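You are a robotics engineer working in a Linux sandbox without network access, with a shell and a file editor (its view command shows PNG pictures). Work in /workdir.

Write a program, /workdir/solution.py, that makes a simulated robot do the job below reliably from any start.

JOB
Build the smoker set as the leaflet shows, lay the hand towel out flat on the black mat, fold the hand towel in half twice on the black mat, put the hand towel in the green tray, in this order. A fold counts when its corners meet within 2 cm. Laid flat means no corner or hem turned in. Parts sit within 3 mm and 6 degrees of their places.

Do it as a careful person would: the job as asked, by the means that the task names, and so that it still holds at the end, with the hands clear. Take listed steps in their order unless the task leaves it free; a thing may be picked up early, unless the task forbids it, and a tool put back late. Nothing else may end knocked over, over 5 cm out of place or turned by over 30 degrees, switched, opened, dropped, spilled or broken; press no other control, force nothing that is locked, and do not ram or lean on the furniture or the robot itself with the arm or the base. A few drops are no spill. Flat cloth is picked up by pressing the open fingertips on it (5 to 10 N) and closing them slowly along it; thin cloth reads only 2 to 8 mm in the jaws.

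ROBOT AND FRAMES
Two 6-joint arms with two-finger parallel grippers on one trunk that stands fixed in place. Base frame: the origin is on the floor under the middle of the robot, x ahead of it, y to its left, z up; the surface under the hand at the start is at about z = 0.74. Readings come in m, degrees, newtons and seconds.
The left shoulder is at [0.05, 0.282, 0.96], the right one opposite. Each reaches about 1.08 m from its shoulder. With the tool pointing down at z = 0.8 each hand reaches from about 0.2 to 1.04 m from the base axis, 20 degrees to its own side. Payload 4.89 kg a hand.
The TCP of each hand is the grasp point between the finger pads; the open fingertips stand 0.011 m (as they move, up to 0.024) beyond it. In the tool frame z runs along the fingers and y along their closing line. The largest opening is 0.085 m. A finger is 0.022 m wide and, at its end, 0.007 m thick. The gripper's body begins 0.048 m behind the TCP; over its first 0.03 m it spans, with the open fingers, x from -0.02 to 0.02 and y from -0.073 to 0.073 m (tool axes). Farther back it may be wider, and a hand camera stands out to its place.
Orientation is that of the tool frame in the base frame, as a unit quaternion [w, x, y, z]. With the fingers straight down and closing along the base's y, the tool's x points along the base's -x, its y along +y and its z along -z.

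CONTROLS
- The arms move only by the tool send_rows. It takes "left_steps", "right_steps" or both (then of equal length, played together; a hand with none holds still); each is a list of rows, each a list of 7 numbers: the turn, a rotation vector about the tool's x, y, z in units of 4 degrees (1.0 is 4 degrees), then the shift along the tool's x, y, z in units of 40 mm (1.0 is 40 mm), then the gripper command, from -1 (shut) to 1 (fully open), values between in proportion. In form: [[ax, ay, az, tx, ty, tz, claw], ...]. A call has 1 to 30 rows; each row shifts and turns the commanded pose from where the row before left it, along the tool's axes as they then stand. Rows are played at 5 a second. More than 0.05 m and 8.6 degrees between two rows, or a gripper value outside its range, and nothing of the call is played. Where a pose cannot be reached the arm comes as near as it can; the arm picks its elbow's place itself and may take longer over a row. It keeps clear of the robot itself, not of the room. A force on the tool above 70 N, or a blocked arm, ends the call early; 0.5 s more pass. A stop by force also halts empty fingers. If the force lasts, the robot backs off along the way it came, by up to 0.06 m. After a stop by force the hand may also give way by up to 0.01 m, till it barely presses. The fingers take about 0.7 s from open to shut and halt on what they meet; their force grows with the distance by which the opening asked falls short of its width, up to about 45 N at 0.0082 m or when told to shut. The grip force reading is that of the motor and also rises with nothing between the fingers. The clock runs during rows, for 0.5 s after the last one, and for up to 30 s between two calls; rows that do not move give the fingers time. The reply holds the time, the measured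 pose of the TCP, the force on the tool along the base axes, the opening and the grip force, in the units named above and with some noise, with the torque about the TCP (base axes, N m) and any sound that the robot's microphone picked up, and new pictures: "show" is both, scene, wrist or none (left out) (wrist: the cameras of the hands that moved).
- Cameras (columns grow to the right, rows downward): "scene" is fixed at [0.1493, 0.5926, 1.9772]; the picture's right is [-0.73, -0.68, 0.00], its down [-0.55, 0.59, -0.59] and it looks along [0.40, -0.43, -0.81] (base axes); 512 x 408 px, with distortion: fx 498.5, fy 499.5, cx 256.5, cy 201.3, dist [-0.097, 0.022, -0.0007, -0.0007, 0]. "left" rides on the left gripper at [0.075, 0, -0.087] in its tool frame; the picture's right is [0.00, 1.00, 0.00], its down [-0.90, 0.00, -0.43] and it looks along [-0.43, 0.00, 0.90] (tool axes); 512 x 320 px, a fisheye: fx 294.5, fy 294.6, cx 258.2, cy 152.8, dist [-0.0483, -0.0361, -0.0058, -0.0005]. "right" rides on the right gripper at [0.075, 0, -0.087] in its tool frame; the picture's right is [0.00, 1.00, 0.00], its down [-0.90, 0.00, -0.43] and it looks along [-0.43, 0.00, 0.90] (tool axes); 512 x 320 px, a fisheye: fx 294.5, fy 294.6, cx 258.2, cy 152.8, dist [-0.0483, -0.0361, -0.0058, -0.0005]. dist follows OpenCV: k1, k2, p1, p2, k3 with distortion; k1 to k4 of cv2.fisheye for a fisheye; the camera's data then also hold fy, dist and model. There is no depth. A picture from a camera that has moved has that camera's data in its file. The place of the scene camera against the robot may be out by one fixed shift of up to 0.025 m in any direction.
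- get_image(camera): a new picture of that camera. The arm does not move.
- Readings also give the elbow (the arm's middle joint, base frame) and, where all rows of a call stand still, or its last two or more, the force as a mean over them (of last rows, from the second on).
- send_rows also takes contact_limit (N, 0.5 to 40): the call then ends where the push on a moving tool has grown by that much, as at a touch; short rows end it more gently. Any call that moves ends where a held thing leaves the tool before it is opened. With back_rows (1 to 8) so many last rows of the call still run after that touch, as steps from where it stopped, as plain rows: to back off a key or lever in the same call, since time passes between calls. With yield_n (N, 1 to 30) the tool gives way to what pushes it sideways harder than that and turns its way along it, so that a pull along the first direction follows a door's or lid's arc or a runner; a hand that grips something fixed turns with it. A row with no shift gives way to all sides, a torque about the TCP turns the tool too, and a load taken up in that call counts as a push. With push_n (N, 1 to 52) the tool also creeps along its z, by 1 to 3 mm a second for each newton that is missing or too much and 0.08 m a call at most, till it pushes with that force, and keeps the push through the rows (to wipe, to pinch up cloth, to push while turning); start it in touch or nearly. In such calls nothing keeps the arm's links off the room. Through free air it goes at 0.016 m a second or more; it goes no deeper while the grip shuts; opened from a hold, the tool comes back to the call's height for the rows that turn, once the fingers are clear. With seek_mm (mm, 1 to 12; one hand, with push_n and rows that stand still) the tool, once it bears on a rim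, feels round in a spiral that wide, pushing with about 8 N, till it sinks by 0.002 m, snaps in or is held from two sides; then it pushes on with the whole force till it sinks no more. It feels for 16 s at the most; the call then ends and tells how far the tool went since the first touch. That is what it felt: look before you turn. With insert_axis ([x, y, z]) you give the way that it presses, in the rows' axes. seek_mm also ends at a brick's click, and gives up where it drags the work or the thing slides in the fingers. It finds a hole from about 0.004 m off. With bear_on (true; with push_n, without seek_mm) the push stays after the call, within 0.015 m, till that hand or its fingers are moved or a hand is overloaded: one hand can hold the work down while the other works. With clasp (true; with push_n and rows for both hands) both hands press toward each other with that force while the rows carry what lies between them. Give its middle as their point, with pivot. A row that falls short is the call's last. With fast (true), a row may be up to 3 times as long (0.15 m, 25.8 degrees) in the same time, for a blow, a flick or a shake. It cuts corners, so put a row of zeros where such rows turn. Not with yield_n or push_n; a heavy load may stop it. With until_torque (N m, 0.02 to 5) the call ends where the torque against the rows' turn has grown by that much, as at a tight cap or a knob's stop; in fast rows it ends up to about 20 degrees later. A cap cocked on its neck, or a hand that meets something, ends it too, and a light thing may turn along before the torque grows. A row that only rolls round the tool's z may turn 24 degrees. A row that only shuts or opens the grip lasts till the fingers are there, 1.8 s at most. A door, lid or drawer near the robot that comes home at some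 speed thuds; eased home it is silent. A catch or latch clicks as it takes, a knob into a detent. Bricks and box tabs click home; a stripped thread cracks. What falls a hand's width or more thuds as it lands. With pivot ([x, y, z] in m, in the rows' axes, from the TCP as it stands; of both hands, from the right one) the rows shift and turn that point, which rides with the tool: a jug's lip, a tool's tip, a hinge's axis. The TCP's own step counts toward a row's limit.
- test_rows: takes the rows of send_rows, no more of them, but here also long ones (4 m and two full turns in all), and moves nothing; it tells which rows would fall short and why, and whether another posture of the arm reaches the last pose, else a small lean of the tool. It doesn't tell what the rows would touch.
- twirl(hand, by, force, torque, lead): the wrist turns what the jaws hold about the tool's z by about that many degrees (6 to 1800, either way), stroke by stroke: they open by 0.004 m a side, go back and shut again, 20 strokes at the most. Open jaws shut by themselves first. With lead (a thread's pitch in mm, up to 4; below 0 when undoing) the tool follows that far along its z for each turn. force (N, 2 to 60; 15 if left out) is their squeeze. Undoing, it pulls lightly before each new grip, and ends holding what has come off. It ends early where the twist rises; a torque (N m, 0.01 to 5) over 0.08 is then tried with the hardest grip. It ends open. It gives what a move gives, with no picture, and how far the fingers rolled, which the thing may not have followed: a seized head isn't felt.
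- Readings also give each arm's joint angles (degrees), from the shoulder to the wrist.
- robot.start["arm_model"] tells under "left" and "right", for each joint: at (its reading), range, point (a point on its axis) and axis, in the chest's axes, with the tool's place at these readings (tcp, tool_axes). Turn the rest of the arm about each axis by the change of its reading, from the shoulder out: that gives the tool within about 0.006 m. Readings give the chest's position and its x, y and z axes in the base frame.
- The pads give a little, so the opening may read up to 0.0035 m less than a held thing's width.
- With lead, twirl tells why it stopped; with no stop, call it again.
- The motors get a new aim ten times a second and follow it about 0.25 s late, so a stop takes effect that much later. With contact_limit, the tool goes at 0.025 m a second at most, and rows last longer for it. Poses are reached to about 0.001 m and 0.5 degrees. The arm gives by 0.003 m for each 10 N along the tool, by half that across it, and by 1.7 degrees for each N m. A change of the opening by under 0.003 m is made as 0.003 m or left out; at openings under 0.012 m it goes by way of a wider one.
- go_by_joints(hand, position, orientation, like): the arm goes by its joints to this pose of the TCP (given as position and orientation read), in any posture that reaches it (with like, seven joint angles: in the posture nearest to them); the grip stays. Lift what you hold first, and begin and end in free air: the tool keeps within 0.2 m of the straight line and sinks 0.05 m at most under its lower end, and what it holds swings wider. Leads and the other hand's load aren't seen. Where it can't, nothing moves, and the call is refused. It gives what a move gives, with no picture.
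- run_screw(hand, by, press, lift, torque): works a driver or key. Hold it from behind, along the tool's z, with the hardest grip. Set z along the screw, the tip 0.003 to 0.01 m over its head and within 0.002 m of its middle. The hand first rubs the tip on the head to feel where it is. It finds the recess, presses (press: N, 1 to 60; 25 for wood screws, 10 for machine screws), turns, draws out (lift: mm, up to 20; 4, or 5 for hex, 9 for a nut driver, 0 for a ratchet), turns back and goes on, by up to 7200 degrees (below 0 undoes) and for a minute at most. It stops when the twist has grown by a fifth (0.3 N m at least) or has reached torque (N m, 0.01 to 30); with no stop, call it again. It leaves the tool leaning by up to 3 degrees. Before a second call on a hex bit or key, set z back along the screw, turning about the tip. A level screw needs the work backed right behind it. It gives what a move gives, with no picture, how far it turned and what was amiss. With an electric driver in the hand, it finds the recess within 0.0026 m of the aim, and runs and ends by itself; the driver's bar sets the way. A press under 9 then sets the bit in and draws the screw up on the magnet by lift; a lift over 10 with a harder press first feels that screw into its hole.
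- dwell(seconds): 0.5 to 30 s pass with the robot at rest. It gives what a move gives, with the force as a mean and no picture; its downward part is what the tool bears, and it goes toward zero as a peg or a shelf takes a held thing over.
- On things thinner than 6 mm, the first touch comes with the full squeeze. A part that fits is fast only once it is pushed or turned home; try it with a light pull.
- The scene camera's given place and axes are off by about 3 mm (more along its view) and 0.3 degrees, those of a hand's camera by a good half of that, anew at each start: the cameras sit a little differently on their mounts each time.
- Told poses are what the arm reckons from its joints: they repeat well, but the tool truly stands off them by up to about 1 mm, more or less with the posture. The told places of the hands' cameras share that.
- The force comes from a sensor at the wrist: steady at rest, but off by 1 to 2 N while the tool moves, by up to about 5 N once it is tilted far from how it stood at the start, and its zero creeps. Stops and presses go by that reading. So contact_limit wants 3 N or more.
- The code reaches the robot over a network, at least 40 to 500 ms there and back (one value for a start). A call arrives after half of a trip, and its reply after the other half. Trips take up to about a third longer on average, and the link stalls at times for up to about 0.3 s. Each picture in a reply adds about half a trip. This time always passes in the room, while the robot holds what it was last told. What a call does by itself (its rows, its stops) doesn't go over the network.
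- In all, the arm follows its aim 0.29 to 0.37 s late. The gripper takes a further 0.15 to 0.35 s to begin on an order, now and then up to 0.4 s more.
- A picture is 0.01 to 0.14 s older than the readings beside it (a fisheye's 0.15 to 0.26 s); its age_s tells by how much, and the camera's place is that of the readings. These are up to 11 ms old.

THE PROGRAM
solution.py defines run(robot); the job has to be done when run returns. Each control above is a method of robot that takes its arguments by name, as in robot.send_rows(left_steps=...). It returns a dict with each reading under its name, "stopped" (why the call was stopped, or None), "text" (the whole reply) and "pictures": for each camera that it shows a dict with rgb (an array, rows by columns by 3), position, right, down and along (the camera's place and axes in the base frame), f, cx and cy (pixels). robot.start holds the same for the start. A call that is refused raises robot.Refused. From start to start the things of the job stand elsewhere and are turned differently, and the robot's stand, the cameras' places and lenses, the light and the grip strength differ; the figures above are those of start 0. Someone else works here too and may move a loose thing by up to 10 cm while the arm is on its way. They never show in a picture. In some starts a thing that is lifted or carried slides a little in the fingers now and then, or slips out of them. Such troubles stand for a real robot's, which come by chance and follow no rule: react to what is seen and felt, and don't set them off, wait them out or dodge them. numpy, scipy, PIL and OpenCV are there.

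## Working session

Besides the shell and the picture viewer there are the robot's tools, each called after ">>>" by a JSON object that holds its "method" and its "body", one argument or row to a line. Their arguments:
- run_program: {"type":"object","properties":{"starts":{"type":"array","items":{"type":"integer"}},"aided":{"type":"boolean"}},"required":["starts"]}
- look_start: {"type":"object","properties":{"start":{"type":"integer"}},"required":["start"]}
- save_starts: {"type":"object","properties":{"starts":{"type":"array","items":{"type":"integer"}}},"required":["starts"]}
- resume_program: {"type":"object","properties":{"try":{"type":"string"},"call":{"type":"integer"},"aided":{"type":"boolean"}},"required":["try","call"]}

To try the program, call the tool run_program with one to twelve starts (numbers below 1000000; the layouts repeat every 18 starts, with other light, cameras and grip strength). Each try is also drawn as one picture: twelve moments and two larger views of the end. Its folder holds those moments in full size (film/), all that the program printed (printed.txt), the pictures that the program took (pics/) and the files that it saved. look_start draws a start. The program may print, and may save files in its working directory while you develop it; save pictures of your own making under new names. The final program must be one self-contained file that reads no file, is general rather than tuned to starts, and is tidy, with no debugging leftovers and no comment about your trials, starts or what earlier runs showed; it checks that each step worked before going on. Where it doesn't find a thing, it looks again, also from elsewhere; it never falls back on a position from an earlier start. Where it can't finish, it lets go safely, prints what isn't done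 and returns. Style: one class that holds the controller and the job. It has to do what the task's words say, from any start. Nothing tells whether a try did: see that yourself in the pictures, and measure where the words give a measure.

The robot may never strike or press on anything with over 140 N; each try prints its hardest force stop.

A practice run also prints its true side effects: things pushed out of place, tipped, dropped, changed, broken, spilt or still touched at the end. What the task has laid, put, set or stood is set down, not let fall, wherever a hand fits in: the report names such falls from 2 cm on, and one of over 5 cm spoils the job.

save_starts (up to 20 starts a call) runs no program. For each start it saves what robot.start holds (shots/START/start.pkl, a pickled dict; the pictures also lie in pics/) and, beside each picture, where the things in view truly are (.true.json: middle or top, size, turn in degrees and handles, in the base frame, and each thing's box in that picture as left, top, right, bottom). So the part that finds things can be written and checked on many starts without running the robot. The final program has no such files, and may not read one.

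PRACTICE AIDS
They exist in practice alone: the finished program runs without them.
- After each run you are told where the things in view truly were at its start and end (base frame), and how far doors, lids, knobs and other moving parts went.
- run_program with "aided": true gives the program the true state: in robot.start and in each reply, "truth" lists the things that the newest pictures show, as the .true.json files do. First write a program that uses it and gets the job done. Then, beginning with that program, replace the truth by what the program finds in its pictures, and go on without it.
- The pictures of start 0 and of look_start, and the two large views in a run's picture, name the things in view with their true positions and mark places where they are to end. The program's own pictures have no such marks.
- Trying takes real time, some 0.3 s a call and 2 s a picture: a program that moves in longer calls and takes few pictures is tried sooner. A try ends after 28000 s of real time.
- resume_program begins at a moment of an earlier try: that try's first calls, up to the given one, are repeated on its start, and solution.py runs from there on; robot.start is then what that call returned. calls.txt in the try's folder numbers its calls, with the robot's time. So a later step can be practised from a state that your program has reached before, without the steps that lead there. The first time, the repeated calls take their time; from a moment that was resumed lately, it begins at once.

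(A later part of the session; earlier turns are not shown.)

>>> {"method": "run_program", "body": {
  "starts": [175,177,178,179,180,182,183,184,185,186,188,190]
}}

```text
start 175: the program ran to its end; ended at 891 s after 329 calls; force stops 0; side effects: none; picture: runs/021_start175/film.png
truly, at the start (base frame, m): slate serving board middle [0.815, -0.29, 0.747], turned -90.0 degrees; copper coaster middle [0.673, -0.226, 0.748], turned -164.0 degrees; small whisky glass middle [0.815, -0.493, 0.78], turned 119.0 degrees; grey chilling stone middle [0.716, -0.311, 0.752], turned -93.0 degrees; oak smoker top middle [0.691, -0.537, 0.759], turned -68.0 degrees; steel chip basket middle [0.649, -0.149, 0.751], turned 52.0 degrees; walnut smoker lid middle [0.588, -0.268, 0.757], turned -115.0 degrees; red oak chip tin middle [0.57, -0.359, 0.763], turned -144.0 degrees; blue almond dish middle [0.683, -0.418, 0.754], turned -74.0 degrees; hand towel middle [0.624, 0.362, 0.758], its own corners [[0.601, 0.412, 0.743], [0.537, 0.327, 0.746], [0.565, 0.273, 0.761], [0.639, 0.408, 0.762]], 35% lying open; black mat top [0.705, 0.045, 0.742], turned -90.0 degrees; tray top [0.87, 0.373, 0.744], turned -99.0 degrees; leaflet middle [0.974, -0.03, 0.873], turned -90.0 degrees
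truly, at the end (base frame, m): slate serving board middle [0.815, -0.29, 0.747], turned -90.0 degrees; copper coaster middle [0.815, -0.289, 0.756], turned -144.0 degrees; small whisky glass middle [0.815, -0.289, 0.792], turned 138.0 degrees; oak smoker top middle [0.814, -0.289, 0.843], turned -49.0 degrees; walnut smoker lid middle [0.815, -0.289, 0.879], turned -165.0 degrees; red oak chip tin middle [0.814, -0.372, 0.771], turned -89.0 degrees; blue almond dish middle [0.815, -0.208, 0.762], turned -144.0 degrees; hand towel middle [0.872, 0.366, 0.758], its own corners [[0.817, 0.444, 0.751], [0.824, 0.438, 0.747], [0.814, 0.43, 0.769], [0.813, 0.443, 0.766]], 26% lying open; black mat top [0.705, 0.045, 0.742], turned -90.0 degrees; tray top [0.87, 0.373, 0.744], turned -99.0 degrees
truly, parts that move: pink gift box inner wall turns from 90 (shut) to 0 (open) degrees: -0 at the start, -0 to -0 on the way, -0 at the end; pink gift box wall top turns from 90 (shut) to 0 (open) degrees: -0 at the start, -0 to -0 on the way, -0 at the end; pink gift box left front ear turns from 90 (shut) to 0 (open) degrees: -0 at the start, -0 to -0 on the way, -0 at the end; pink gift box front wall turns from 90 (shut) to 0 (open) degrees: -0 at the start, -0 to -0 on the way, -0 at the end; pink gift box right front ear turns from 90 (shut) to 0 (open) degrees: -0 at the start, -0 to -0 on the way, -0 at the end
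Done: the smoker set is built and the folded hand towel lies in the green tray.

start 177: the program ran to its end; ended at 1189 s after 421 calls; force stops 0; side effects: none; picture: runs/021_start177/film.png
truly, at the start (base frame, m): slate serving board middle [0.795, -0.292, 0.747], turned -92.0 degrees; copper coaster middle [0.658, -0.265, 0.748], turned -91.0 degrees; small whisky glass middle [0.697, -0.359, 0.78], turned -95.0 degrees; grey chilling stone middle [0.542, -0.167, 0.752], turned 12.0 degrees; oak smoker top middle [0.597, -0.361, 0.759], turned 136.0 degrees; steel chip basket middle [0.647, -0.187, 0.751], turned -152.0 degrees; walnut smoker lid middle [0.563, -0.242, 0.757], turned 51.0 degrees; red oak chip tin middle [0.573, -0.472, 0.763], turned 51.0 degrees; blue almond dish middle [0.713, -0.497, 0.754], turned 43.0 degrees; hand towel middle [0.624, 0.294, 0.757], its own corners [[0.605, 0.339, 0.743], [0.533, 0.271, 0.745], [0.564, 0.188, 0.751], [0.682, 0.302, 0.77]], 40% lying open; black mat top [0.705, 0.045, 0.742], turned -90.0 degrees; tray top [0.904, 0.358, 0.744], turned -96.0 degrees
truly, at the end (base frame, m): slate serving board middle [0.795, -0.292, 0.747], turned -92.0 degrees; copper coaster middle [0.795, -0.292, 0.756], turned -62.0 degrees; small whisky glass middle [0.794, -0.293, 0.792], turned -83.0 degrees; oak smoker top middle [0.794, -0.292, 0.843], turned 144.0 degrees; walnut smoker lid middle [0.795, -0.292, 0.879], turned 49.0 degrees; red oak chip tin middle [0.793, -0.373, 0.771], turned -92.0 degrees; blue almond dish middle [0.798, -0.211, 0.762], turned -30.0 degrees; hand towel middle [0.907, 0.36, 0.76], its own corners [[0.843, 0.433, 0.759], [0.847, 0.423, 0.769], [0.845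, 0.426, 0.747], [0.852, 0.427, 0.753]], 24% lying open; black mat top [0.705, 0.045, 0.742], turned -90.0 degrees; tray top [0.904, 0.358, 0.744], turned -96.0 degrees
truly, parts that move: pink gift box inner wall turns from 90 (shut) to 0 (open) degrees: -0 at the start, -0 to -0 on the way, -0 at the end; pink gift box wall top turns from 90 (shut) to 0 (open) degrees: -0 at the start, -0 to -0 on the way, -0 at the end; pink gift box right front ear turns from 90 (shut) to 0 (open) degrees: -0 at the start, -0 to -0 on the way, -0 at the end; pink gift box front wall turns from 90 (shut) to 0 (open) degrees: -0 at the start, -0 to -0 on the way, -0 at the end; pink gift box left front ear turns from 90 (shut) to 0 (open) degrees: -0 at the start, -0 to -0 on the way, -0 at the end
Done: the smoker set is built and the folded hand towel lies in the green tray.

start 178: the program ran to its end; ended at 1555 s after 584 calls; force stops 0; side effects: none; picture: runs/021_start178/film.png
truly, at the start (base frame, m): slate serving board middle [0.77, 0.005, 0.747], turned 57.0 degrees; copper coaster middle [0.533, 0.16, 0.748], turned -117.0 degrees; small whisky glass middle [0.58, 0.053, 0.78], turned -103.0 degrees; grey chilling stone middle [0.444, 0.217, 0.752], turned 55.0 degrees; oak smoker top middle [0.471, 0.025, 0.759], turned -79.0 degrees; steel chip basket middle [0.589, 0.239, 0.751], turned -37.0 degrees; walnut smoker lid middle [0.425, 0.141, 0.757], turned -121.0 degrees; red oak chip tin middle [0.526, -0.136, 0.763], turned -174.0 degrees; blue almond dish middle [0.602, -0.045, 0.754], turned 64.0 degrees; hand towel middle [0.523, 0.826, 0.757], its own corners [[0.487, 0.865, 0.743], [0.453, 0.765, 0.745], [0.491, 0.723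, 0.763], [0.521, 0.874, 0.767]], 35% lying open; black mat top [0.605, 0.445, 0.742], turned -90.0 degrees; tray top [0.787, 0.773, 0.744], turned -105.0 degrees
truly, at the end (base frame, m): slate serving board middle [0.77, 0.005, 0.747], turned 57.0 degrees; copper coaster middle [0.678, 0.06, 0.828], turned -141.0 degrees; small whisky glass middle [0.678, 0.084, 0.78], turned -96.0 degrees; grey chilling stone middle [0.449, 0.233, 0.752], turned 27.0 degrees; oak smoker top middle [0.471, 0.025, 0.759], turned -79.0 degrees; steel chip basket middle [0.589, 0.239, 0.751], turned -37.0 degrees; walnut smoker lid middle [0.425, 0.141, 0.757], turned -121.0 degrees; red oak chip tin middle [0.526, -0.136, 0.763], turned -174.0 degrees; blue almond dish middle [0.602, -0.045, 0.754], turned 64.0 degrees; hand towel middle [0.523, 0.826, 0.757], its own corners [[0.487, 0.865, 0.743], [0.453, 0.765, 0.745], [0.491, 0.723, 0.763], [0.521, 0.874, 0.767]], 35% lying open; black mat top [0.605, 0.445, 0.742], turned -90.0 degrees; tray top [0.787, 0.773, 0.744], turned -105.0 degrees; pink gift box right front ear middle [0.487, -0.431, 0.741], turned to -0.0 degrees (shut 90.0, open 0.0); pink gift box front wall middle [0.59, -0.43, 0.741], turned to -0.0 degrees (shut 90.0, open 0.0); pink gift box wall top middle [0.59, -0.4, 0.741], turned to -0.0 degrees (shut 90.0, open 0.0); pink gift box inner wall middle [0.59, -0.371, 0.741], turned to -0.0 degrees (shut 90.0, open 0.0)
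truly, parts that move: pink gift box inner wall turns from 90 (shut) to 0 (open) degrees: -0 at the start, -0 to -0 on the way, -0 at the end; pink gift box wall top turns from 90 (shut) to 0 (open) degrees: -0 at the start, -0 to -0 on the way, -0 at the end; pink gift box right front ear turns from 90 (shut) to 0 (open) degrees: -0 at the start, -0 to -0 on the way, -0 at the end; pink gift box front wall turns from 90 (shut) to 0 (open) degrees: -0 at the start, -0 to -0 on the way, -0 at the end; pink gift box left front ear turns from 90 (shut) to 0 (open) degrees: -0 at the start, -0 to -0 on the way, -0 at the end
Not done: build the smoker set; lay the hand towel out flat; fold it in half twice; put it folded in the green tray. Stopped because the coaster was not found standing on the table.

start 179: the program ran to its end; ended at 2295 s after 783 calls; force stops 0; side effects: none; picture: runs/021_start179/film.png
truly, at the start (base frame, m): slate serving board middle [0.865, -0.29, 0.747], turned -90.0 degrees; copper coaster middle [0.726, -0.259, 0.748], turned -129.0 degrees; small whisky glass middle [0.714, -0.156, 0.781], turned 4.0 degrees; grey chilling stone middle [0.783, -0.37, 0.752], turned 7.0 degrees; oak smoker top middle [0.642, -0.547, 0.759], turned -94.0 degrees; steel chip basket middle [0.605, -0.199, 0.751], turned 120.0 degrees; walnut smoker lid middle [0.624, -0.318, 0.757], turned 158.0 degrees; red oak chip tin middle [0.573, -0.453, 0.763], turned 104.0 degrees; blue almond dish middle [0.673, -0.39, 0.754], turned -5.0 degrees; hand towel middle [0.677, 0.328, 0.759], its own corners [[0.643, 0.384, 0.743], [0.618, 0.267, 0.747], [0.636, 0.225, 0.749], [0.682, 0.338, 0.781]], 36% lying open; black mat top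 [0.755, 0.045, 0.742], turned -90.0 degrees; tray top [0.972, 0.338, 0.744], turned -92.0 degrees
truly, at the end (base frame, m): slate serving board middle [0.865, -0.29, 0.747], turned -90.0 degrees; copper coaster middle [0.864, -0.289, 0.756], turned -90.0 degrees; small whisky glass middle [0.865, -0.29, 0.792], turned -5.0 degrees; oak smoker top middle [0.865, -0.29, 0.843], turned -63.0 degrees; walnut smoker lid middle [0.864, -0.29, 0.879], turned 169.0 degrees; red oak chip tin middle [0.866, -0.371, 0.771], turned -87.0 degrees; blue almond dish middle [0.866, -0.207, 0.762], turned -74.0 degrees; hand towel middle [0.974, 0.339, 0.76], its own corners [[0.914, 0.402, 0.747], [0.91, 0.406, 0.758], [0.914, 0.412, 0.761], [0.917, 0.398, 0.78]], 25% lying open; black mat top [0.755, 0.045, 0.742], turned -90.0 degrees; tray top [0.971, 0.338, 0.744], turned -92.0 degrees
truly, parts that move: pink gift box inner wall turns from 90 (shut) to 0 (open) degrees: -0 at the start, -0 to -0 on the way, -0 at the end; pink gift box wall top turns from 90 (shut) to 0 (open) degrees: -0 at the start, -0 to -0 on the way, -0 at the end; pink gift box right front ear turns from 90 (shut) to 0 (open) degrees: -0 at the start, -0 to -0 on the way, -0 at the end; pink gift box front wall turns from 90 (shut) to 0 (open) degrees: -0 at the start, -0 to -0 on the way, -0 at the end
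Done: the smoker set is built and the folded hand towel lies in the green tray.

start 180: the program ran to its end; ended at 1598 s after 560 calls; force stops 0; side effects: none; picture: runs/021_start180/film.png
truly, at the start (base frame, m): slate serving board middle [0.844, -0.32, 0.747], turned -100.0 degrees; copper coaster middle [0.674, -0.216, 0.748], turned 95.0 degrees; small whisky glass middle [0.725, -0.334, 0.78], turned -87.0 degrees; grey chilling stone middle [0.605, -0.462, 0.752], turned -10.0 degrees; oak smoker top middle [0.637, -0.341, 0.759], turned -89.0 degrees; steel chip basket middle [0.73, -0.151, 0.751], turned -5.0 degrees; walnut smoker lid middle [0.593, -0.198, 0.757], turned 5.0 degrees; red oak chip tin middle [0.673, -0.575, 0.763], turned 80.0 degrees; blue almond dish middle [0.702, -0.472, 0.754], turned -74.0 degrees; hand towel middle [0.672, 0.35, 0.757], its own corners [[0.653, 0.395, 0.743], [0.581, 0.327, 0.745], [0.612, 0.242, 0.75], [0.725, 0.366, 0.769]], 41% lying open; black mat top [0.755, 0.045, 0.742], turned -90.0 degrees; tray top [0.905, 0.388, 0.744], turned -88.0 degrees
truly, at the end (base frame, m): slate serving board middle [0.844, -0.32, 0.747], turned -100.0 degrees; copper coaster middle [0.844, -0.32, 0.756], turned 84.0 degrees; small whisky glass middle [0.845, -0.32, 0.792], turned -87.0 degrees; oak smoker top middle [0.844, -0.32, 0.843], turned -78.0 degrees; walnut smoker lid middle [0.844, -0.321, 0.879], turned -3.0 degrees; red oak chip tin middle [0.831, -0.4, 0.771], turned -104.0 degrees; blue almond dish middle [0.859, -0.24, 0.762], turned -145.0 degrees; hand towel middle [0.909, 0.386, 0.76], its own corners [[0.841, 0.454, 0.763], [0.842, 0.439, 0.778], [0.846, 0.446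, 0.747], [0.844, 0.45, 0.753]], 24% lying open; black mat top [0.755, 0.045, 0.742], turned -90.0 degrees; tray top [0.905, 0.388, 0.744], turned -88.0 degrees
truly, parts that move: pink gift box inner wall turns from 90 (shut) to 0 (open) degrees: -0 at the start, -0 to -0 on the way, -0 at the end; pink gift box wall top turns from 90 (shut) to 0 (open) degrees: -0 at the start, -0 to -0 on the way, -0 at the end; pink gift box right front ear turns from 90 (shut) to 0 (open) degrees: -0 at the start, -0 to -0 on the way, -0 at the end; pink gift box front wall turns from 90 (shut) to 0 (open) degrees: -0 at the start, -0 to -0 on the way, -0 at the end; pink gift box left front ear turns from 90 (shut) to 0 (open) degrees: -0 at the start, -0 to -0 on the way, -0 at the end
Done: the smoker set is built and the folded hand towel lies in the green tray.

start 182: the program ran to its end; ended at 1351 s after 453 calls; force stops 0; side effects: none; picture: runs/021_start182/film.png
truly, at the start (base frame, m): slate serving board middle [0.862, -0.326, 0.747], turned -88.0 degrees; copper coaster middle [0.746, -0.263, 0.748], turned -89.0 degrees; small whisky glass middle [0.717, -0.342, 0.78], turned -92.0 degrees; grey chilling stone middle [0.593, -0.289, 0.752], turned 101.0 degrees; oak smoker top middle [0.614, -0.399, 0.759], turned -170.0 degrees; steel chip basket middle [0.767, -0.196, 0.752], turned 42.0 degrees; walnut smoker lid middle [0.654, -0.226, 0.757], turned -107.0 degrees; red oak chip tin middle [0.627, -0.565, 0.763], turned -52.0 degrees; blue almond dish middle [0.737, -0.5, 0.754], turned -30.0 degrees; hand towel middle [0.677, 0.318, 0.758], its own corners [[0.659, 0.368, 0.743], [0.591, 0.289, 0.745], [0.609, 0.237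, 0.757], [0.694, 0.359, 0.775]], 35% lying open; black mat top [0.755, -0.005, 0.742], turned -90.0 degrees; tray top [0.91, 0.304, 0.744], turned -88.0 degrees; green tray middle [0.91, 0.304, 0.75], turned -88.0 degrees
truly, at the end (base frame, m): slate serving board middle [0.862, -0.326, 0.747], turned -88.0 degrees; copper coaster middle [0.863, -0.327, 0.756], turned -8.0 degrees; small whisky glass middle [0.863, -0.327, 0.792], turned -91.0 degrees; oak smoker top middle [0.863, -0.327, 0.843], turned -158.0 degrees; walnut smoker lid middle [0.862, -0.327, 0.879], turned -115.0 degrees; red oak chip tin middle [0.865, -0.407, 0.771], turned -89.0 degrees; blue almond dish middle [0.861, -0.246, 0.762], turned -89.0 degrees; hand towel middle [0.912, 0.298, 0.759], its own corners [[0.843, 0.364, 0.755], [0.846, 0.366, 0.75], [0.855, 0.364, 0.747], [0.845, 0.353, 0.764]], 24% lying open; black mat top [0.755, -0.005, 0.742], turned -90.0 degrees; tray top [0.91, 0.304, 0.744], turned -88.0 degrees
truly, parts that move: pink gift box inner wall turns from 90 (shut) to 0 (open) degrees: -0 at the start, -0 to -0 on the way, -0 at the end; pink gift box wall top turns from 90 (shut) to 0 (open) degrees: -0 at the start, -0 to -0 on the way, -0 at the end; pink gift box right front ear turns from 90 (shut) to 0 (open) degrees: -0 at the start, -0 to -0 on the way, -0 at the end; pink gift box front wall turns from 90 (shut) to 0 (open) degrees: -0 at the start, -0 to -0 on the way, -0 at the end
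Done: the smoker set is built and the folded hand towel lies in the green tray.

start 183: the program ran to its end; ended at 780 s after 289 calls; force stops 0; side effects: none; picture: runs/021_start183/film.png
truly, at the start (base frame, m): slate serving board middle [0.715, -0.24, 0.747], turned -90.0 degrees; copper coaster middle [0.625, -0.453, 0.748], turned 21.0 degrees; small whisky glass middle [0.588, -0.261, 0.78], turned 154.0 degrees; grey chilling stone middle [0.431, -0.188, 0.752], turned -177.0 degrees; oak smoker top middle [0.475, -0.27, 0.759], turned -100.0 degrees; steel chip basket middle [0.589, -0.18, 0.751], turned -142.0 degrees; walnut smoker lid middle [0.52, -0.502, 0.757], turned -2.0 degrees; red oak chip tin middle [0.52, -0.148, 0.763], turned 77.0 degrees; blue almond dish middle [0.524, -0.373, 0.754], turned 20.0 degrees; hand towel middle [0.547, 0.412, 0.757], its own corners [[0.526, 0.46, 0.743], [0.464, 0.377, 0.745], [0.496, 0.312, 0.746], [0.558, 0.456, 0.775]], 36% lying open; black mat top [0.605, 0.095, 0.742], turned -90.0 degrees; tray top [0.767, 0.407, 0.744], turned -86.0 degrees; green tray middle [0.767, 0.407, 0.75], turned -86.0 degrees; leaflet middle [0.874, 0.02, 0.873], turned -90.0 degrees
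truly, at the end (base frame, m): slate serving board middle [0.715, -0.24, 0.747], turned -90.0 degrees; copper coaster middle [0.714, -0.241, 0.756], turned 42.0 degrees; small whisky glass middle [0.715, -0.24, 0.792], turned 155.0 degrees; oak smoker top middle [0.715, -0.241, 0.843], turned -101.0 degrees; walnut smoker lid middle [0.714, -0.241, 0.879], turned 28.0 degrees; red oak chip tin middle [0.715, -0.322, 0.771], turned -89.0 degrees; blue almond dish middle [0.715, -0.158, 0.762], turned -50.0 degrees; hand towel middle [0.76, 0.401, 0.759], its own corners [[0.69, 0.467, 0.752], [0.701, 0.465, 0.747], [0.697, 0.456, 0.765], [0.693, 0.468, 0.758]], 24% lying open; black mat top [0.605, 0.095, 0.742], turned -90.0 degrees; tray top [0.767, 0.407, 0.744], turned -86.0 degrees; green tray middle [0.767, 0.407, 0.75], turned -86.0 degrees; pink gift box inner wall middle [0.59, -0.721, 0.741], turned to -0.0 degrees (shut 90.0, open 0.0)
truly, parts that move: pink gift box inner wall turns from 90 (shut) to 0 (open) degrees: -0 at the start, -0 to -0 on the way, -0 at the end; pink gift box wall top turns from 90 (shut) to 0 (open) degrees: -0 at the start, -0 to -0 on the way, -0 at the end; pink gift box front wall turns from 90 (shut) to 0 (open) degrees: -0 at the start, -0 to -0 on the way, -0 at the end; pink gift box left front ear turns from 90 (shut) to 0 (open) degrees: -0 at the start, -0 to -0 on the way, -0 at the end; pink gift box right front ear turns from 90 (shut) to 0 (open) degrees: -0 at the start, -0 to -0 on the way, -0 at the end
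Done: the smoker set is built and the folded hand towel lies in the green tray.

start 184: the program ran to its end; ended at 940 s after 367 calls; force stops 0; side effects: none; picture: runs/021_start184/film.png
truly, at the start (base frame, m): slate serving board middle [0.785, -0.069, 0.749], turned -90.0 degrees; copper coaster middle [0.617, -0.142, 0.748], turned 33.0 degrees; small whisky glass middle [0.593, -0.475, 0.78], turned -13.0 degrees; grey chilling stone middle [0.691, -0.111, 0.752], turned 100.0 degrees; oak smoker top middle [0.589, -0.272, 0.759], turned 49.0 degrees; steel chip basket middle [0.538, -0.082, 0.751], turned -166.0 degrees; walnut smoker lid middle [0.81, -0.243, 0.757], turned -149.0 degrees; red oak chip tin middle [0.695, -0.406, 0.763], turned -150.0 degrees; blue almond dish middle [0.896, -0.296, 0.754], turned 30.0 degrees; hand towel middle [0.614, 0.477, 0.757], its own corners [[0.578, 0.515, 0.743], [0.543, 0.418, 0.746], [0.585, 0.372, 0.759], [0.614, 0.525, 0.771]], 36% lying open; black mat top [0.705, 0.145, 0.742], turned -90.0 degrees; tray top [0.864, 0.478, 0.744], turned -81.0 degrees; green tray middle [0.864, 0.478, 0.75], turned -81.0 degrees
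truly, at the end (base frame, m): slate serving board middle [0.786, -0.156, 0.747], turned -90.0 degrees; copper coaster middle [0.786, -0.157, 0.756], turned 67.0 degrees; small whisky glass middle [0.787, -0.156, 0.792], turned 17.0 degrees; oak smoker top middle [0.786, -0.157, 0.843], turned 59.0 degrees; walnut smoker lid middle [0.787, -0.157, 0.879], turned 169.0 degrees; red oak chip tin middle [0.786, -0.238, 0.771], turned -90.0 degrees; blue almond dish middle [0.788, -0.075, 0.762], turned -50.0 degrees; hand towel middle [0.866, 0.481, 0.763], its own corners [[0.789, 0.525, 0.75], [0.797, 0.536, 0.756], [0.794, 0.538, 0.769], [0.797, 0.535, 0.776]], 23% lying open; black mat top [0.705, 0.145, 0.742], turned -90.0 degrees; tray top [0.864, 0.478, 0.744], turned -81.0 degrees; pink gift box inner wall middle [0.69, -0.671, 0.741], turned to -0.0 degrees (shut 90.0, open 0.0); pink gift box right front ear middle [0.587, -0.731, 0.741], turned to -0.0 degrees (shut 90.0, open 0.0)
truly, parts that move: pink gift box inner wall turns from 90 (shut) to 0 (open) degrees: -0 at the start, -0 to -0 on the way, -0 at the end; pink gift box wall top turns from 90 (shut) to 0 (open) degrees: -0 at the start, -0 to -0 on the way, -0 at the end; pink gift box right front ear turns from 90 (shut) to 0 (open) degrees: -0 at the start, -0 to -0 on the way, -0 at the end; pink gift box front wall turns from 90 (shut) to 0 (open) degrees: -0 at the start, -0 to -0 on the way, -0 at the end; pink gift box left front ear turns from 90 (shut) to 0 (open) degrees: -0 at the start, -0 to -0 on the way, -0 at the end
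Done: the smoker set is built and the folded hand towel lies in the green tray.

start 185: the program ran to its end; ended at 865 s after 315 calls; force stops 0; side effects: none; picture: runs/021_start185/film.png
truly, at the start (base frame, m): slate serving board middle [0.878, -0.271, 0.747], turned 176.0 degrees; copper coaster middle [0.653, -0.49, 0.748], turned -102.0 degrees; small whisky glass middle [0.667, -0.308, 0.78], turned -58.0 degrees; grey chilling stone middle [0.668, -0.154, 0.752], turned 57.0 degrees; oak smoker top middle [0.524, -0.256, 0.759], turned -106.0 degrees; steel chip basket middle [0.521, -0.162, 0.751], turned -16.0 degrees; walnut smoker lid middle [0.696, -0.221, 0.757], turned -175.0 degrees; red oak chip tin middle [0.562, -0.353, 0.763], turned 97.0 degrees; blue almond dish middle [0.535, -0.502, 0.754], turned -54.0 degrees; hand towel middle [0.575, 0.369, 0.759], its own corners [[0.541, 0.411, 0.743], [0.504, 0.304, 0.745], [0.534, 0.269, 0.767], [0.71, 0.448, 0.743]], 41% lying open; black mat top [0.655, 0.095, 0.742], turned -90.0 degrees; tray top [0.857, 0.421, 0.744], turned -79.0 degrees; leaflet middle [0.921, 0.023, 0.873], turned -90.0 degrees
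truly, at the end (base frame, m): slate serving board middle [0.878, -0.271, 0.747], turned 176.0 degrees; copper coaster middle [0.878, -0.272, 0.756], turned -36.0 degrees; small whisky glass middle [0.878, -0.272, 0.792], turned -32.0 degrees; oak smoker top middle [0.879, -0.272, 0.843], turned -100.0 degrees; walnut smoker lid middle [0.878, -0.272, 0.879], turned -179.0 degrees; red oak chip tin middle [0.959, -0.277, 0.771], turned -5.0 degrees; blue almond dish middle [0.798, -0.266, 0.762], turned -19.0 degrees; hand towel middle [0.863, 0.423, 0.762], its own corners [[0.787, 0.47, 0.747], [0.789, 0.463, 0.773], [0.788, 0.476, 0.761], [0.785, 0.473, 0.752]], 23% lying open; black mat top [0.655, 0.095, 0.742], turned -90.0 degrees; tray top [0.857, 0.421, 0.744], turned -79.0 degrees; pink gift box inner wall middle [0.64, -0.721, 0.741], turned to -0.0 degrees (shut 90.0, open 0.0)
truly, parts that move: pink gift box inner wall turns from 90 (shut) to 0 (open) degrees: -0 at the start, -0 to -0 on the way, -0 at the end; pink gift box wall top turns from 90 (shut) to 0 (open) degrees: -0 at the start, -0 to -0 on the way, -0 at the end; pink gift box front wall turns from 90 (shut) to 0 (open) degrees: -0 at the start, -0 to -0 on the way, -0 at the end; pink gift box right front ear turns from 90 (shut) to 0 (open) degrees: -0 at the start, -0 to -0 on the way, -0 at the end; pink gift box left front ear turns from 90 (shut) to 0 (open) degrees: -0 at the start, -0 to -0 on the way, -0 at the end
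Done: the smoker set is built and the folded hand towel lies in the green tray.

start 186: the program ran to its end; ended at 1000 s after 376 calls; force stops 0; side effects: none; picture: runs/021_start186/film.png
truly, at the start (base frame, m): slate serving board middle [0.712, -0.296, 0.747], turned -88.0 degrees; copper coaster middle [0.608, -0.217, 0.748], turned -95.0 degrees; small whisky glass middle [0.591, -0.353, 0.78], turned -80.0 degrees; grey chilling stone middle [0.577, -0.439, 0.752], turned 26.0 degrees; oak smoker top middle [0.479, -0.335, 0.759], turned -20.0 degrees; steel chip basket middle [0.58, -0.149, 0.751], turned 73.0 degrees; walnut smoker lid middle [0.508, -0.231, 0.757], turned 60.0 degrees; red oak chip tin middle [0.561, -0.553, 0.763], turned -38.0 degrees; blue almond dish middle [0.479, -0.453, 0.754], turned 84.0 degrees; hand towel middle [0.497, 0.345, 0.757], its own corners [[0.492, 0.397, 0.743], [0.407, 0.337, 0.745], [0.409, 0.272, 0.752], [0.522, 0.385, 0.77]], 36% lying open; black mat top [0.605, 0.045, 0.742], turned -90.0 degrees; tray top [0.769, 0.366, 0.744], turned -80.0 degrees; leaflet middle [0.874, -0.03, 0.873], turned -90.0 degrees; green tray middle [0.769, 0.366, 0.75], turned -80.0 degrees
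truly, at the end (base frame, m): slate serving board middle [0.712, -0.296, 0.747], turned -88.0 degrees; copper coaster middle [0.712, -0.296, 0.756], turned -73.0 degrees; small whisky glass middle [0.712, -0.296, 0.792], turned -68.0 degrees; oak smoker top middle [0.712, -0.295, 0.843], turned -9.0 degrees; walnut smoker lid middle [0.712, -0.296, 0.879], turned 53.0 degrees; red oak chip tin middle [0.714, -0.377, 0.771], turned -89.0 degrees; blue almond dish middle [0.709, -0.215, 0.762], turned 26.0 degrees; hand towel middle [0.779, 0.373, 0.76], its own corners [[0.704, 0.423, 0.747], [0.702, 0.427, 0.756], [0.702, 0.432, 0.76], [0.709, 0.421, 0.771]], 24% lying open; black mat top [0.605, 0.045, 0.742], turned -90.0 degrees; tray top [0.769, 0.366, 0.744], turned -80.0 degrees; green tray middle [0.769, 0.366, 0.75], turned -80.0 degrees
truly, parts that move: pink gift box inner wall turns from 90 (shut) to 0 (open) degrees: -0 at the start, -0 to -0 on the way, -0 at the end; pink gift box wall top turns from 90 (shut) to 0 (open) degrees: -0 at the start, -0 to -0 on the way, -0 at the end; pink gift box front wall turns from 90 (shut) to 0 (open) degrees: -0 at the start, -0 to -0 on the way, -0 at the end; pink gift box right front ear turns from 90 (shut) to 0 (open) degrees: -0 at the start, -0 to -0 on the way, -0 at the end; pink gift box left front ear turns from 90 (shut) to 0 (open) degrees: -0 at the start, -0 to -0 on the way, -0 at the end
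Done: the smoker set is built and the folded hand towel lies in the green tray.

start 188: the program ran to its end; ended at 2652 s after 884 calls; force stops 0; side effects: none; picture: runs/021_start188/film.png
truly, at the start (base frame, m): slate serving board middle [0.704, -0.176, 0.749], turned 96.0 degrees; copper coaster middle [0.573, -0.208, 0.748], turned 89.0 degrees; small whisky glass middle [0.478, -0.148, 0.78], turned 54.0 degrees; grey chilling stone middle [0.637, -0.403, 0.752], turned 1.0 degrees; oak smoker top middle [0.474, -0.269, 0.759], turned -80.0 degrees; steel chip basket middle [0.598, -0.322, 0.751], turned 105.0 degrees; walnut smoker lid middle [0.74, -0.378, 0.757], turned -24.0 degrees; red oak chip tin middle [0.561, -0.407, 0.763], turned -37.0 degrees; blue almond dish middle [0.446, -0.413, 0.754], turned 43.0 degrees; hand towel middle [0.529, 0.44, 0.758], its own corners [[0.492, 0.495, 0.743], [0.465, 0.381, 0.746], [0.482, 0.342, 0.749], [0.544, 0.464, 0.762]], 38% lying open; black mat top [0.605, 0.095, 0.742], turned -90.0 degrees; tray top [0.786, 0.426, 0.744], turned -89.0 degrees; green tray middle [0.786, 0.426, 0.75], turned -89.0 degrees; leaflet middle [0.874, 0.02, 0.873], turned -90.0 degrees
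truly, at the end (base frame, m): slate serving board middle [0.708, -0.211, 0.747], turned 96.0 degrees; copper coaster middle [0.707, -0.211, 0.756], turned 86.0 degrees; small whisky glass middle [0.708, -0.212, 0.792], turned 40.0 degrees; oak smoker top middle [0.708, -0.211, 0.843], turned -73.0 degrees; walnut smoker lid middle [0.708, -0.21, 0.879], turned 42.0 degrees; red oak chip tin middle [0.718, -0.291, 0.771], turned -85.0 degrees; blue almond dish middle [0.7, -0.129, 0.762], turned -11.0 degrees; hand towel middle [0.791, 0.417, 0.759], its own corners [[0.724, 0.488, 0.772], [0.73, 0.479, 0.754], [0.723, 0.477, 0.747], [0.724, 0.475, 0.778]], 24% lying open; black mat top [0.605, 0.095, 0.742], turned -90.0 degrees; tray top [0.786, 0.426, 0.744], turned -89.0 degrees; green tray middle [0.786, 0.426, 0.75], turned -89.0 degrees; pink gift box inner wall middle [0.59, -0.721, 0.741], turned to -0.0 degrees (shut 90.0, open 0.0)
truly, parts that move: pink gift box inner wall turns from 90 (shut) to 0 (open) degrees: -0 at the start, -0 to -0 on the way, -0 at the end; pink gift box wall top turns from 90 (shut) to 0 (open) degrees: -0 at the start, -0 to -0 on the way, -0 at the end; pink gift box front wall turns from 90 (shut) to 0 (open) degrees: -0 at the start, -0 to -0 on the way, -0 at the end; pink gift box left front ear turns from 90 (shut) to 0 (open) degrees: -0 at the start, -0 to -0 on the way, -0 at the end; pink gift box right front ear turns from 90 (shut) to 0 (open) degrees: -0 at the start, -0 to -0 on the way, -0 at the end
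Done: the smoker set is built and the folded hand towel lies in the green tray.

start 190: the program ran to its end; ended at 730 s after 278 calls; force stops 0; side effects: none; picture: runs/021_start190/film.png
truly, at the start (base frame, m): slate serving board middle [0.765, -0.371, 0.747], turned -8.0 degrees; copper coaster middle [0.716, -0.515, 0.748], turned 155.0 degrees; small whisky glass middle [0.59, -0.609, 0.78], turned 153.0 degrees; grey chilling stone middle [0.476, -0.317, 0.752], turned 0.0 degrees; oak smoker top middle [0.484, -0.387, 0.759], turned -10.0 degrees; steel chip basket middle [0.721, -0.22, 0.751], turned 45.0 degrees; walnut smoker lid middle [0.501, -0.48, 0.757], turned 171.0 degrees; red oak chip tin middle [0.59, -0.246, 0.763], turned -22.0 degrees; blue almond dish middle [0.582, -0.471, 0.754], turned 29.0 degrees; hand towel middle [0.524, 0.324, 0.757], its own corners [[0.517, 0.374, 0.743], [0.431, 0.309, 0.746], [0.433, 0.258, 0.75], [0.575, 0.325, 0.768]], 39% lying open; black mat top [0.605, -0.005, 0.742], turned -90.0 degrees; tray top [0.764, 0.328, 0.744], turned -96.0 degrees; green tray middle [0.764, 0.328, 0.75], turned -96.0 degrees; leaflet middle [0.874, -0.08, 0.873], turned -90.0 degrees
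truly, at the end (base frame, m): slate serving board middle [0.765, -0.371, 0.747], turned -8.0 degrees; copper coaster middle [0.764, -0.37, 0.756], turned 166.0 degrees; small whisky glass middle [0.764, -0.37, 0.792], turned 175.0 degrees; oak smoker top middle [0.764, -0.371, 0.843], turned -9.0 degrees; walnut smoker lid middle [0.764, -0.371, 0.879], turned -165.0 degrees; red oak chip tin middle [0.845, -0.383, 0.771], turned -10.0 degrees; blue almond dish middle [0.684, -0.359, 0.762], turned 41.0 degrees; hand towel middle [0.774, 0.326, 0.76], its own corners [[0.715, 0.396, 0.747], [0.721, 0.399, 0.754], [0.723, 0.405, 0.76], [0.718, 0.392, 0.769]], 25% lying open; black mat top [0.605, -0.005, 0.742], turned -90.0 degrees; tray top [0.764, 0.329, 0.744], turned -96.0 degrees; green tray middle [0.764, 0.329, 0.75], turned -96.0 degrees
truly, parts that move: pink gift box inner wall turns from 90 (shut) to 0 (open) degrees: -0 at the start, -0 to -0 on the way, -0 at the end; pink gift box wall top turns from 90 (shut) to 0 (open) degrees: -0 at the start, -0 to -0 on the way, -0 at the end; pink gift box front wall turns from 90 (shut) to 0 (open) degrees: -0 at the start, -0 to -0 on the way, -0 at the end; pink gift box right front ear turns from 90 (shut) to 0 (open) degrees: -0 at the start, -0 to -0 on the way, -0 at the end; pink gift box left front ear turns from 90 (shut) to 0 (open) degrees: -0 at the start, -0 to -0 on the way, -0 at the end
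Done: the smoker set is built and the folded hand towel lies in the green tray.
```

```bash
cat > /tmp/m21.py <<'E'
import numpy as np, itertools
D={175:((.815,-.29,-90),[(.815,-.289),(.815,-.289),(.814,-.289),(.815,-.289)],(.814,-.372,-89),(.815,-.208),[[0.817,0.444,0.751],[0.824,0.438,0.747],[0.814,0.43,0.769],[0.813,0.443,0.766]]),
177:((.795,-.292,-92),[(.795,-.292),(.794,-.293),(.794,-.292),(.795,-.292)],(.793,-.373,-92),(.798,-.211),[[0.843,0.433,0.759],[0.847,0.423,0.769],[0.845,0.426,0.747],[0.852,0.427,0.753]]),
179:((.865,-.29,-90),[(.864,-.289),(.865,-.29),(.865,-.29),(.864,-.29)],(.866,-.371,-87),(.866,-.207),[[0.914,0.402,0.747],[0.91,0.406,0.758],[0.914,0.412,0.761],[0.917,0.398,0.78]]),
180:((.844,-.32,-100),[(.844,-.32),(.845,-.32),(.844,-.32),(.844,-.321)],(.831,-.4,-104),(.859,-.24),[[0.841,0.454,0.763],[0.842,0.439,0.778],[0.846,0.446,0.747],[0.844,0.45,0.753]]),
182:((.862,-.326,-88),[(.863,-.327),(.863,-.327),(.863,-.327),(.862,-.327)],(.865,-.407,-89),(.861,-.246),[[0.843,0.364,0.755],[0.846,0.366,0.75],[0.855,0.364,0.747],[0.845,0.353,0.764]]),
183:((.715,-.24,-90),[(.714,-.241),(.715,-.24),(.715,-.241),(.714,-.241)],(.715,-.322,-89),(.715,-.158),[[0.69,0.467,0.752],[0.701,0.465,0.747],[0.697,0.456,0.765],[0.693,0.468,0.758]]),
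184:((.786,-.156,-90),[(.786,-.157),(.787,-.156),(.786,-.157),(.787,-.157)],(.786,-.238,-90),(.788,-.075),[[0.789,0.525,0.75],[0.797,0.536,0.756],[0.794,0.538,0.769],[0.797,0.535,0.776]]),
185:((.878,-.271,176),[(.878,-.272),(.878,-.272),(.879,-.272),(.878,-.272)],(.959,-.277,-5),(.798,-.266),[[0.787,0.47,0.747],[0.789,0.463,0.773],[0.788,0.476,0.761],[0.785,0.473,0.752]]),
186:((.712,-.296,-88),[(.712,-.296),(.712,-.296),(.712,-.295),(.712,-.296)],(.714,-.377,-89),(.709,-.215),[[0.704,0.423,0.747],[0.702,0.427,0.756],[0.702,0.432,0.76],[0.709,0.421,0.771]]),
188:((.708,-.211,96),[(.707,-.211),(.708,-.212),(.708,-.211),(.708,-.21)],(.718,-.291,-85),(.7,-.129),[[0.724,0.488,0.772],[0.73,0.479,0.754],[0.723,0.477,0.747],[0.724,0.475,0.778]]),
190:((.765,-.371,-8),[(.764,-.37),(.764,-.37),(.764,-.371),(.764,-.371)],(.845,-.383,-10),(.684,-.359),[[0.715,0.396,0.747],[0.721,0.399,0.754],[0.723,0.405,0.76],[0.718,0.392,0.769]])}
for s,(b,t,tin,dish,c) in D.items():
    y=(b[2]+180)%180-180
    if b[2]==176: y=-4
    h=np.array([np.cos(np.radians(y)),np.sin(np.radians(y))])*.0811; B=np.array(b[:2]); c=np.array(c)
    print(s,'tower',[round(float(np.linalg.norm(p-B))*1e3,1) for p in np.array(t)],'tin %.1f %d'%(np.linalg.norm(tin[:2]-B-h)*1e3,(tin[2]-y+180)%360-180),'dish',dish and round(np.linalg.norm(dish-B+h)*1e3,1),'corners xy %.1f 3d %.1f'%tuple(max(np.linalg.norm(p[:k]-q[:k]) for p,q in itertools.combinations(c,2))*1e3 for k in(2,3)))
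E
python3 /tmp/m21.py; cd /workdir
ls runs/021_start178/pics | head -60 | tr '\n' ' '; head -90 runs/021_start178/calls.txt | tr '\n' ';'
```

```text
175 tower [1.0, 1.0, 1.4, 1.0] tin 1.3 1 dish 0.9 corners xy 14.3 3d 25.5
177 tower [0.0, 1.4, 1.0, 0.0] tin 0.8 0 dish 0.2 corners xy 10.8 3d 22.3
179 tower [1.4, 0.0, 0.0, 1.0] tin 1.0 3 dish 2.1 corners xy 14.3 3d 33.4
180 tower [0.0, 1.0, 0.0, 1.0] tin 1.1 -4 dish 0.9 corners xy 15.0 3d 32.0
182 tower [1.4, 1.4, 1.4, 1.0] tin 0.2 -1 dish 2.1 corners xy 14.9 3d 22.6
183 tower [1.4, 0.0, 1.0, 1.4] tin 0.9 1 dish 0.9 corners xy 13.0 3d 20.5
184 tower [1.0, 1.0, 1.0, 1.4] tin 0.9 0 dish 2.0 corners xy 13.9 3d 29.0
185 tower [1.0, 1.0, 1.4, 1.0] tin 0.4 -1 dish 1.1 corners xy 13.0 3d 27.0
186 tower [0.0, 0.0, 1.0, 0.0] tin 0.8 -1 dish 0.2 corners xy 13.0 3d 24.6
188 tower [1.0, 1.0, 0.0, 1.0] tin 1.7 -1 dish 1.4 corners xy 13.0 3d 31.1
190 tower [1.4, 1.4, 1.0, 1.0] tin 0.8 -2 dish 1.0 corners xy 13.9 3d 22.6
000_left.json 000_left.png 000_right.json 000_right.png 000_scene.json 000_scene.png 002_left.json 002_left.png 003_right.json 003_right.png 006_left.json 006_left.png 007_right.json 007_right.png 009_left.json 009_left.png 010_right.json 010_right.png 013_left.json 013_left.png 014_right.json 014_right.png 018_right.json 018_right.png 021_right.json 021_right.png 023_right.json 023_right.png 027_right.json 027_right.png 030_right.json 030_right.png 033_right.json 033_right.png 036_right.json 036_right.png 038_right.json 038_right.png 048_right.json 048_right.png 050_right.json 050_right.png 053_right.json 053_right.png 057_right.json 057_right.png 060_right.json 060_right.png 062_right.json 062_right.png 065_right.json 065_right.png 067_right.json 067_right.png 069_right.json 069_right.png 072_right.json 072_right.png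 074_right.json 074_right.png 1 2.8 s send_rows;2 3.0 s get_image;3 3.2 s get_image;4 6.1 s send_rows;5 6.2 s get_image;6 6.4 s get_image;7 9.3 s send_rows;8 9.4 s get_image;9 9.6 s get_image;10 12.5 s send_rows;11 12.6 s get_image;12 12.8 s get_image;13 26.8 s send_rows;14 30.0 s send_rows;15 30.1 s get_image;16 34.6 s send_rows;17 34.7 s get_image;18 39.0 s send_rows;19 39.1 s get_image;20 46.8 s send_rows;21 48.0 s send_rows;22 48.1 s get_image;23 54.4 s send_rows;24 54.5 s get_image;25 60.8 s send_rows;26 61.0 s get_image;27 67.2 s send_rows;28 67.3 s get_image;29 69.6 s send_rows;30 69.8 s get_image;31 71.3 s send_rows;32 74.3 s send_rows;33 80.0 s send_rows;34 83.0 s send_rows;35 84.3 s send_rows;36 88.5 s send_rows;37 88.7 s get_image;38 93.2 s send_rows;39 93.3 s get_image;40 97.7 s send_rows;41 97.9 s get_image;42 105.3 s send_rows;43 106.5 s send_rows;44 106.7 s get_image;45 112.9 s send_rows;46 113.1 s get_image;47 117.9 s send_rows;48 118.0 s get_image;49 120.7 s send_rows;50 120.8 s get_image;51 123.8 s send_rows;52 123.9 s get_image;53 126.8 s send_rows;54 126.9 s get_image;55 129.8 s send_rows;56 130.0 s get_image;57 132.7 s send_rows;58 132.8 s get_image;59 141.6 s send_rows;60 141.7 s get_image;61 144.4 s send_rows;62 144.6 s get_image;63 147.4 s send_rows;64 147.6 s get_image;65 150.2 s send_rows;66 150.4 s get_image;67 153.3 s send_rows;68 153.5 s get_image;69 156.1 s send_rows;70 156.3 s get_image;71 167.5 s send_rows;72 167.6 s get_image;73 173.9 s send_rows;74 174.1 s get_image;75 188.1 s send_rows;76 188.2 s get_image;77 192.7 s send_rows;78 192.9 s get_image;79 197.3 s send_rows;80 197.5 s get_image;81 206.0 s send_rows;82 207.2 s send_rows;83 207.3 s get_image;84 211.8 s send_rows;85 212.0 s get_image;86 216.5 s send_rows;87 216.6 s get_image;88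 225.3 s send_rows;89 226.5 s send_rows;90 226.6 s get_image;
```

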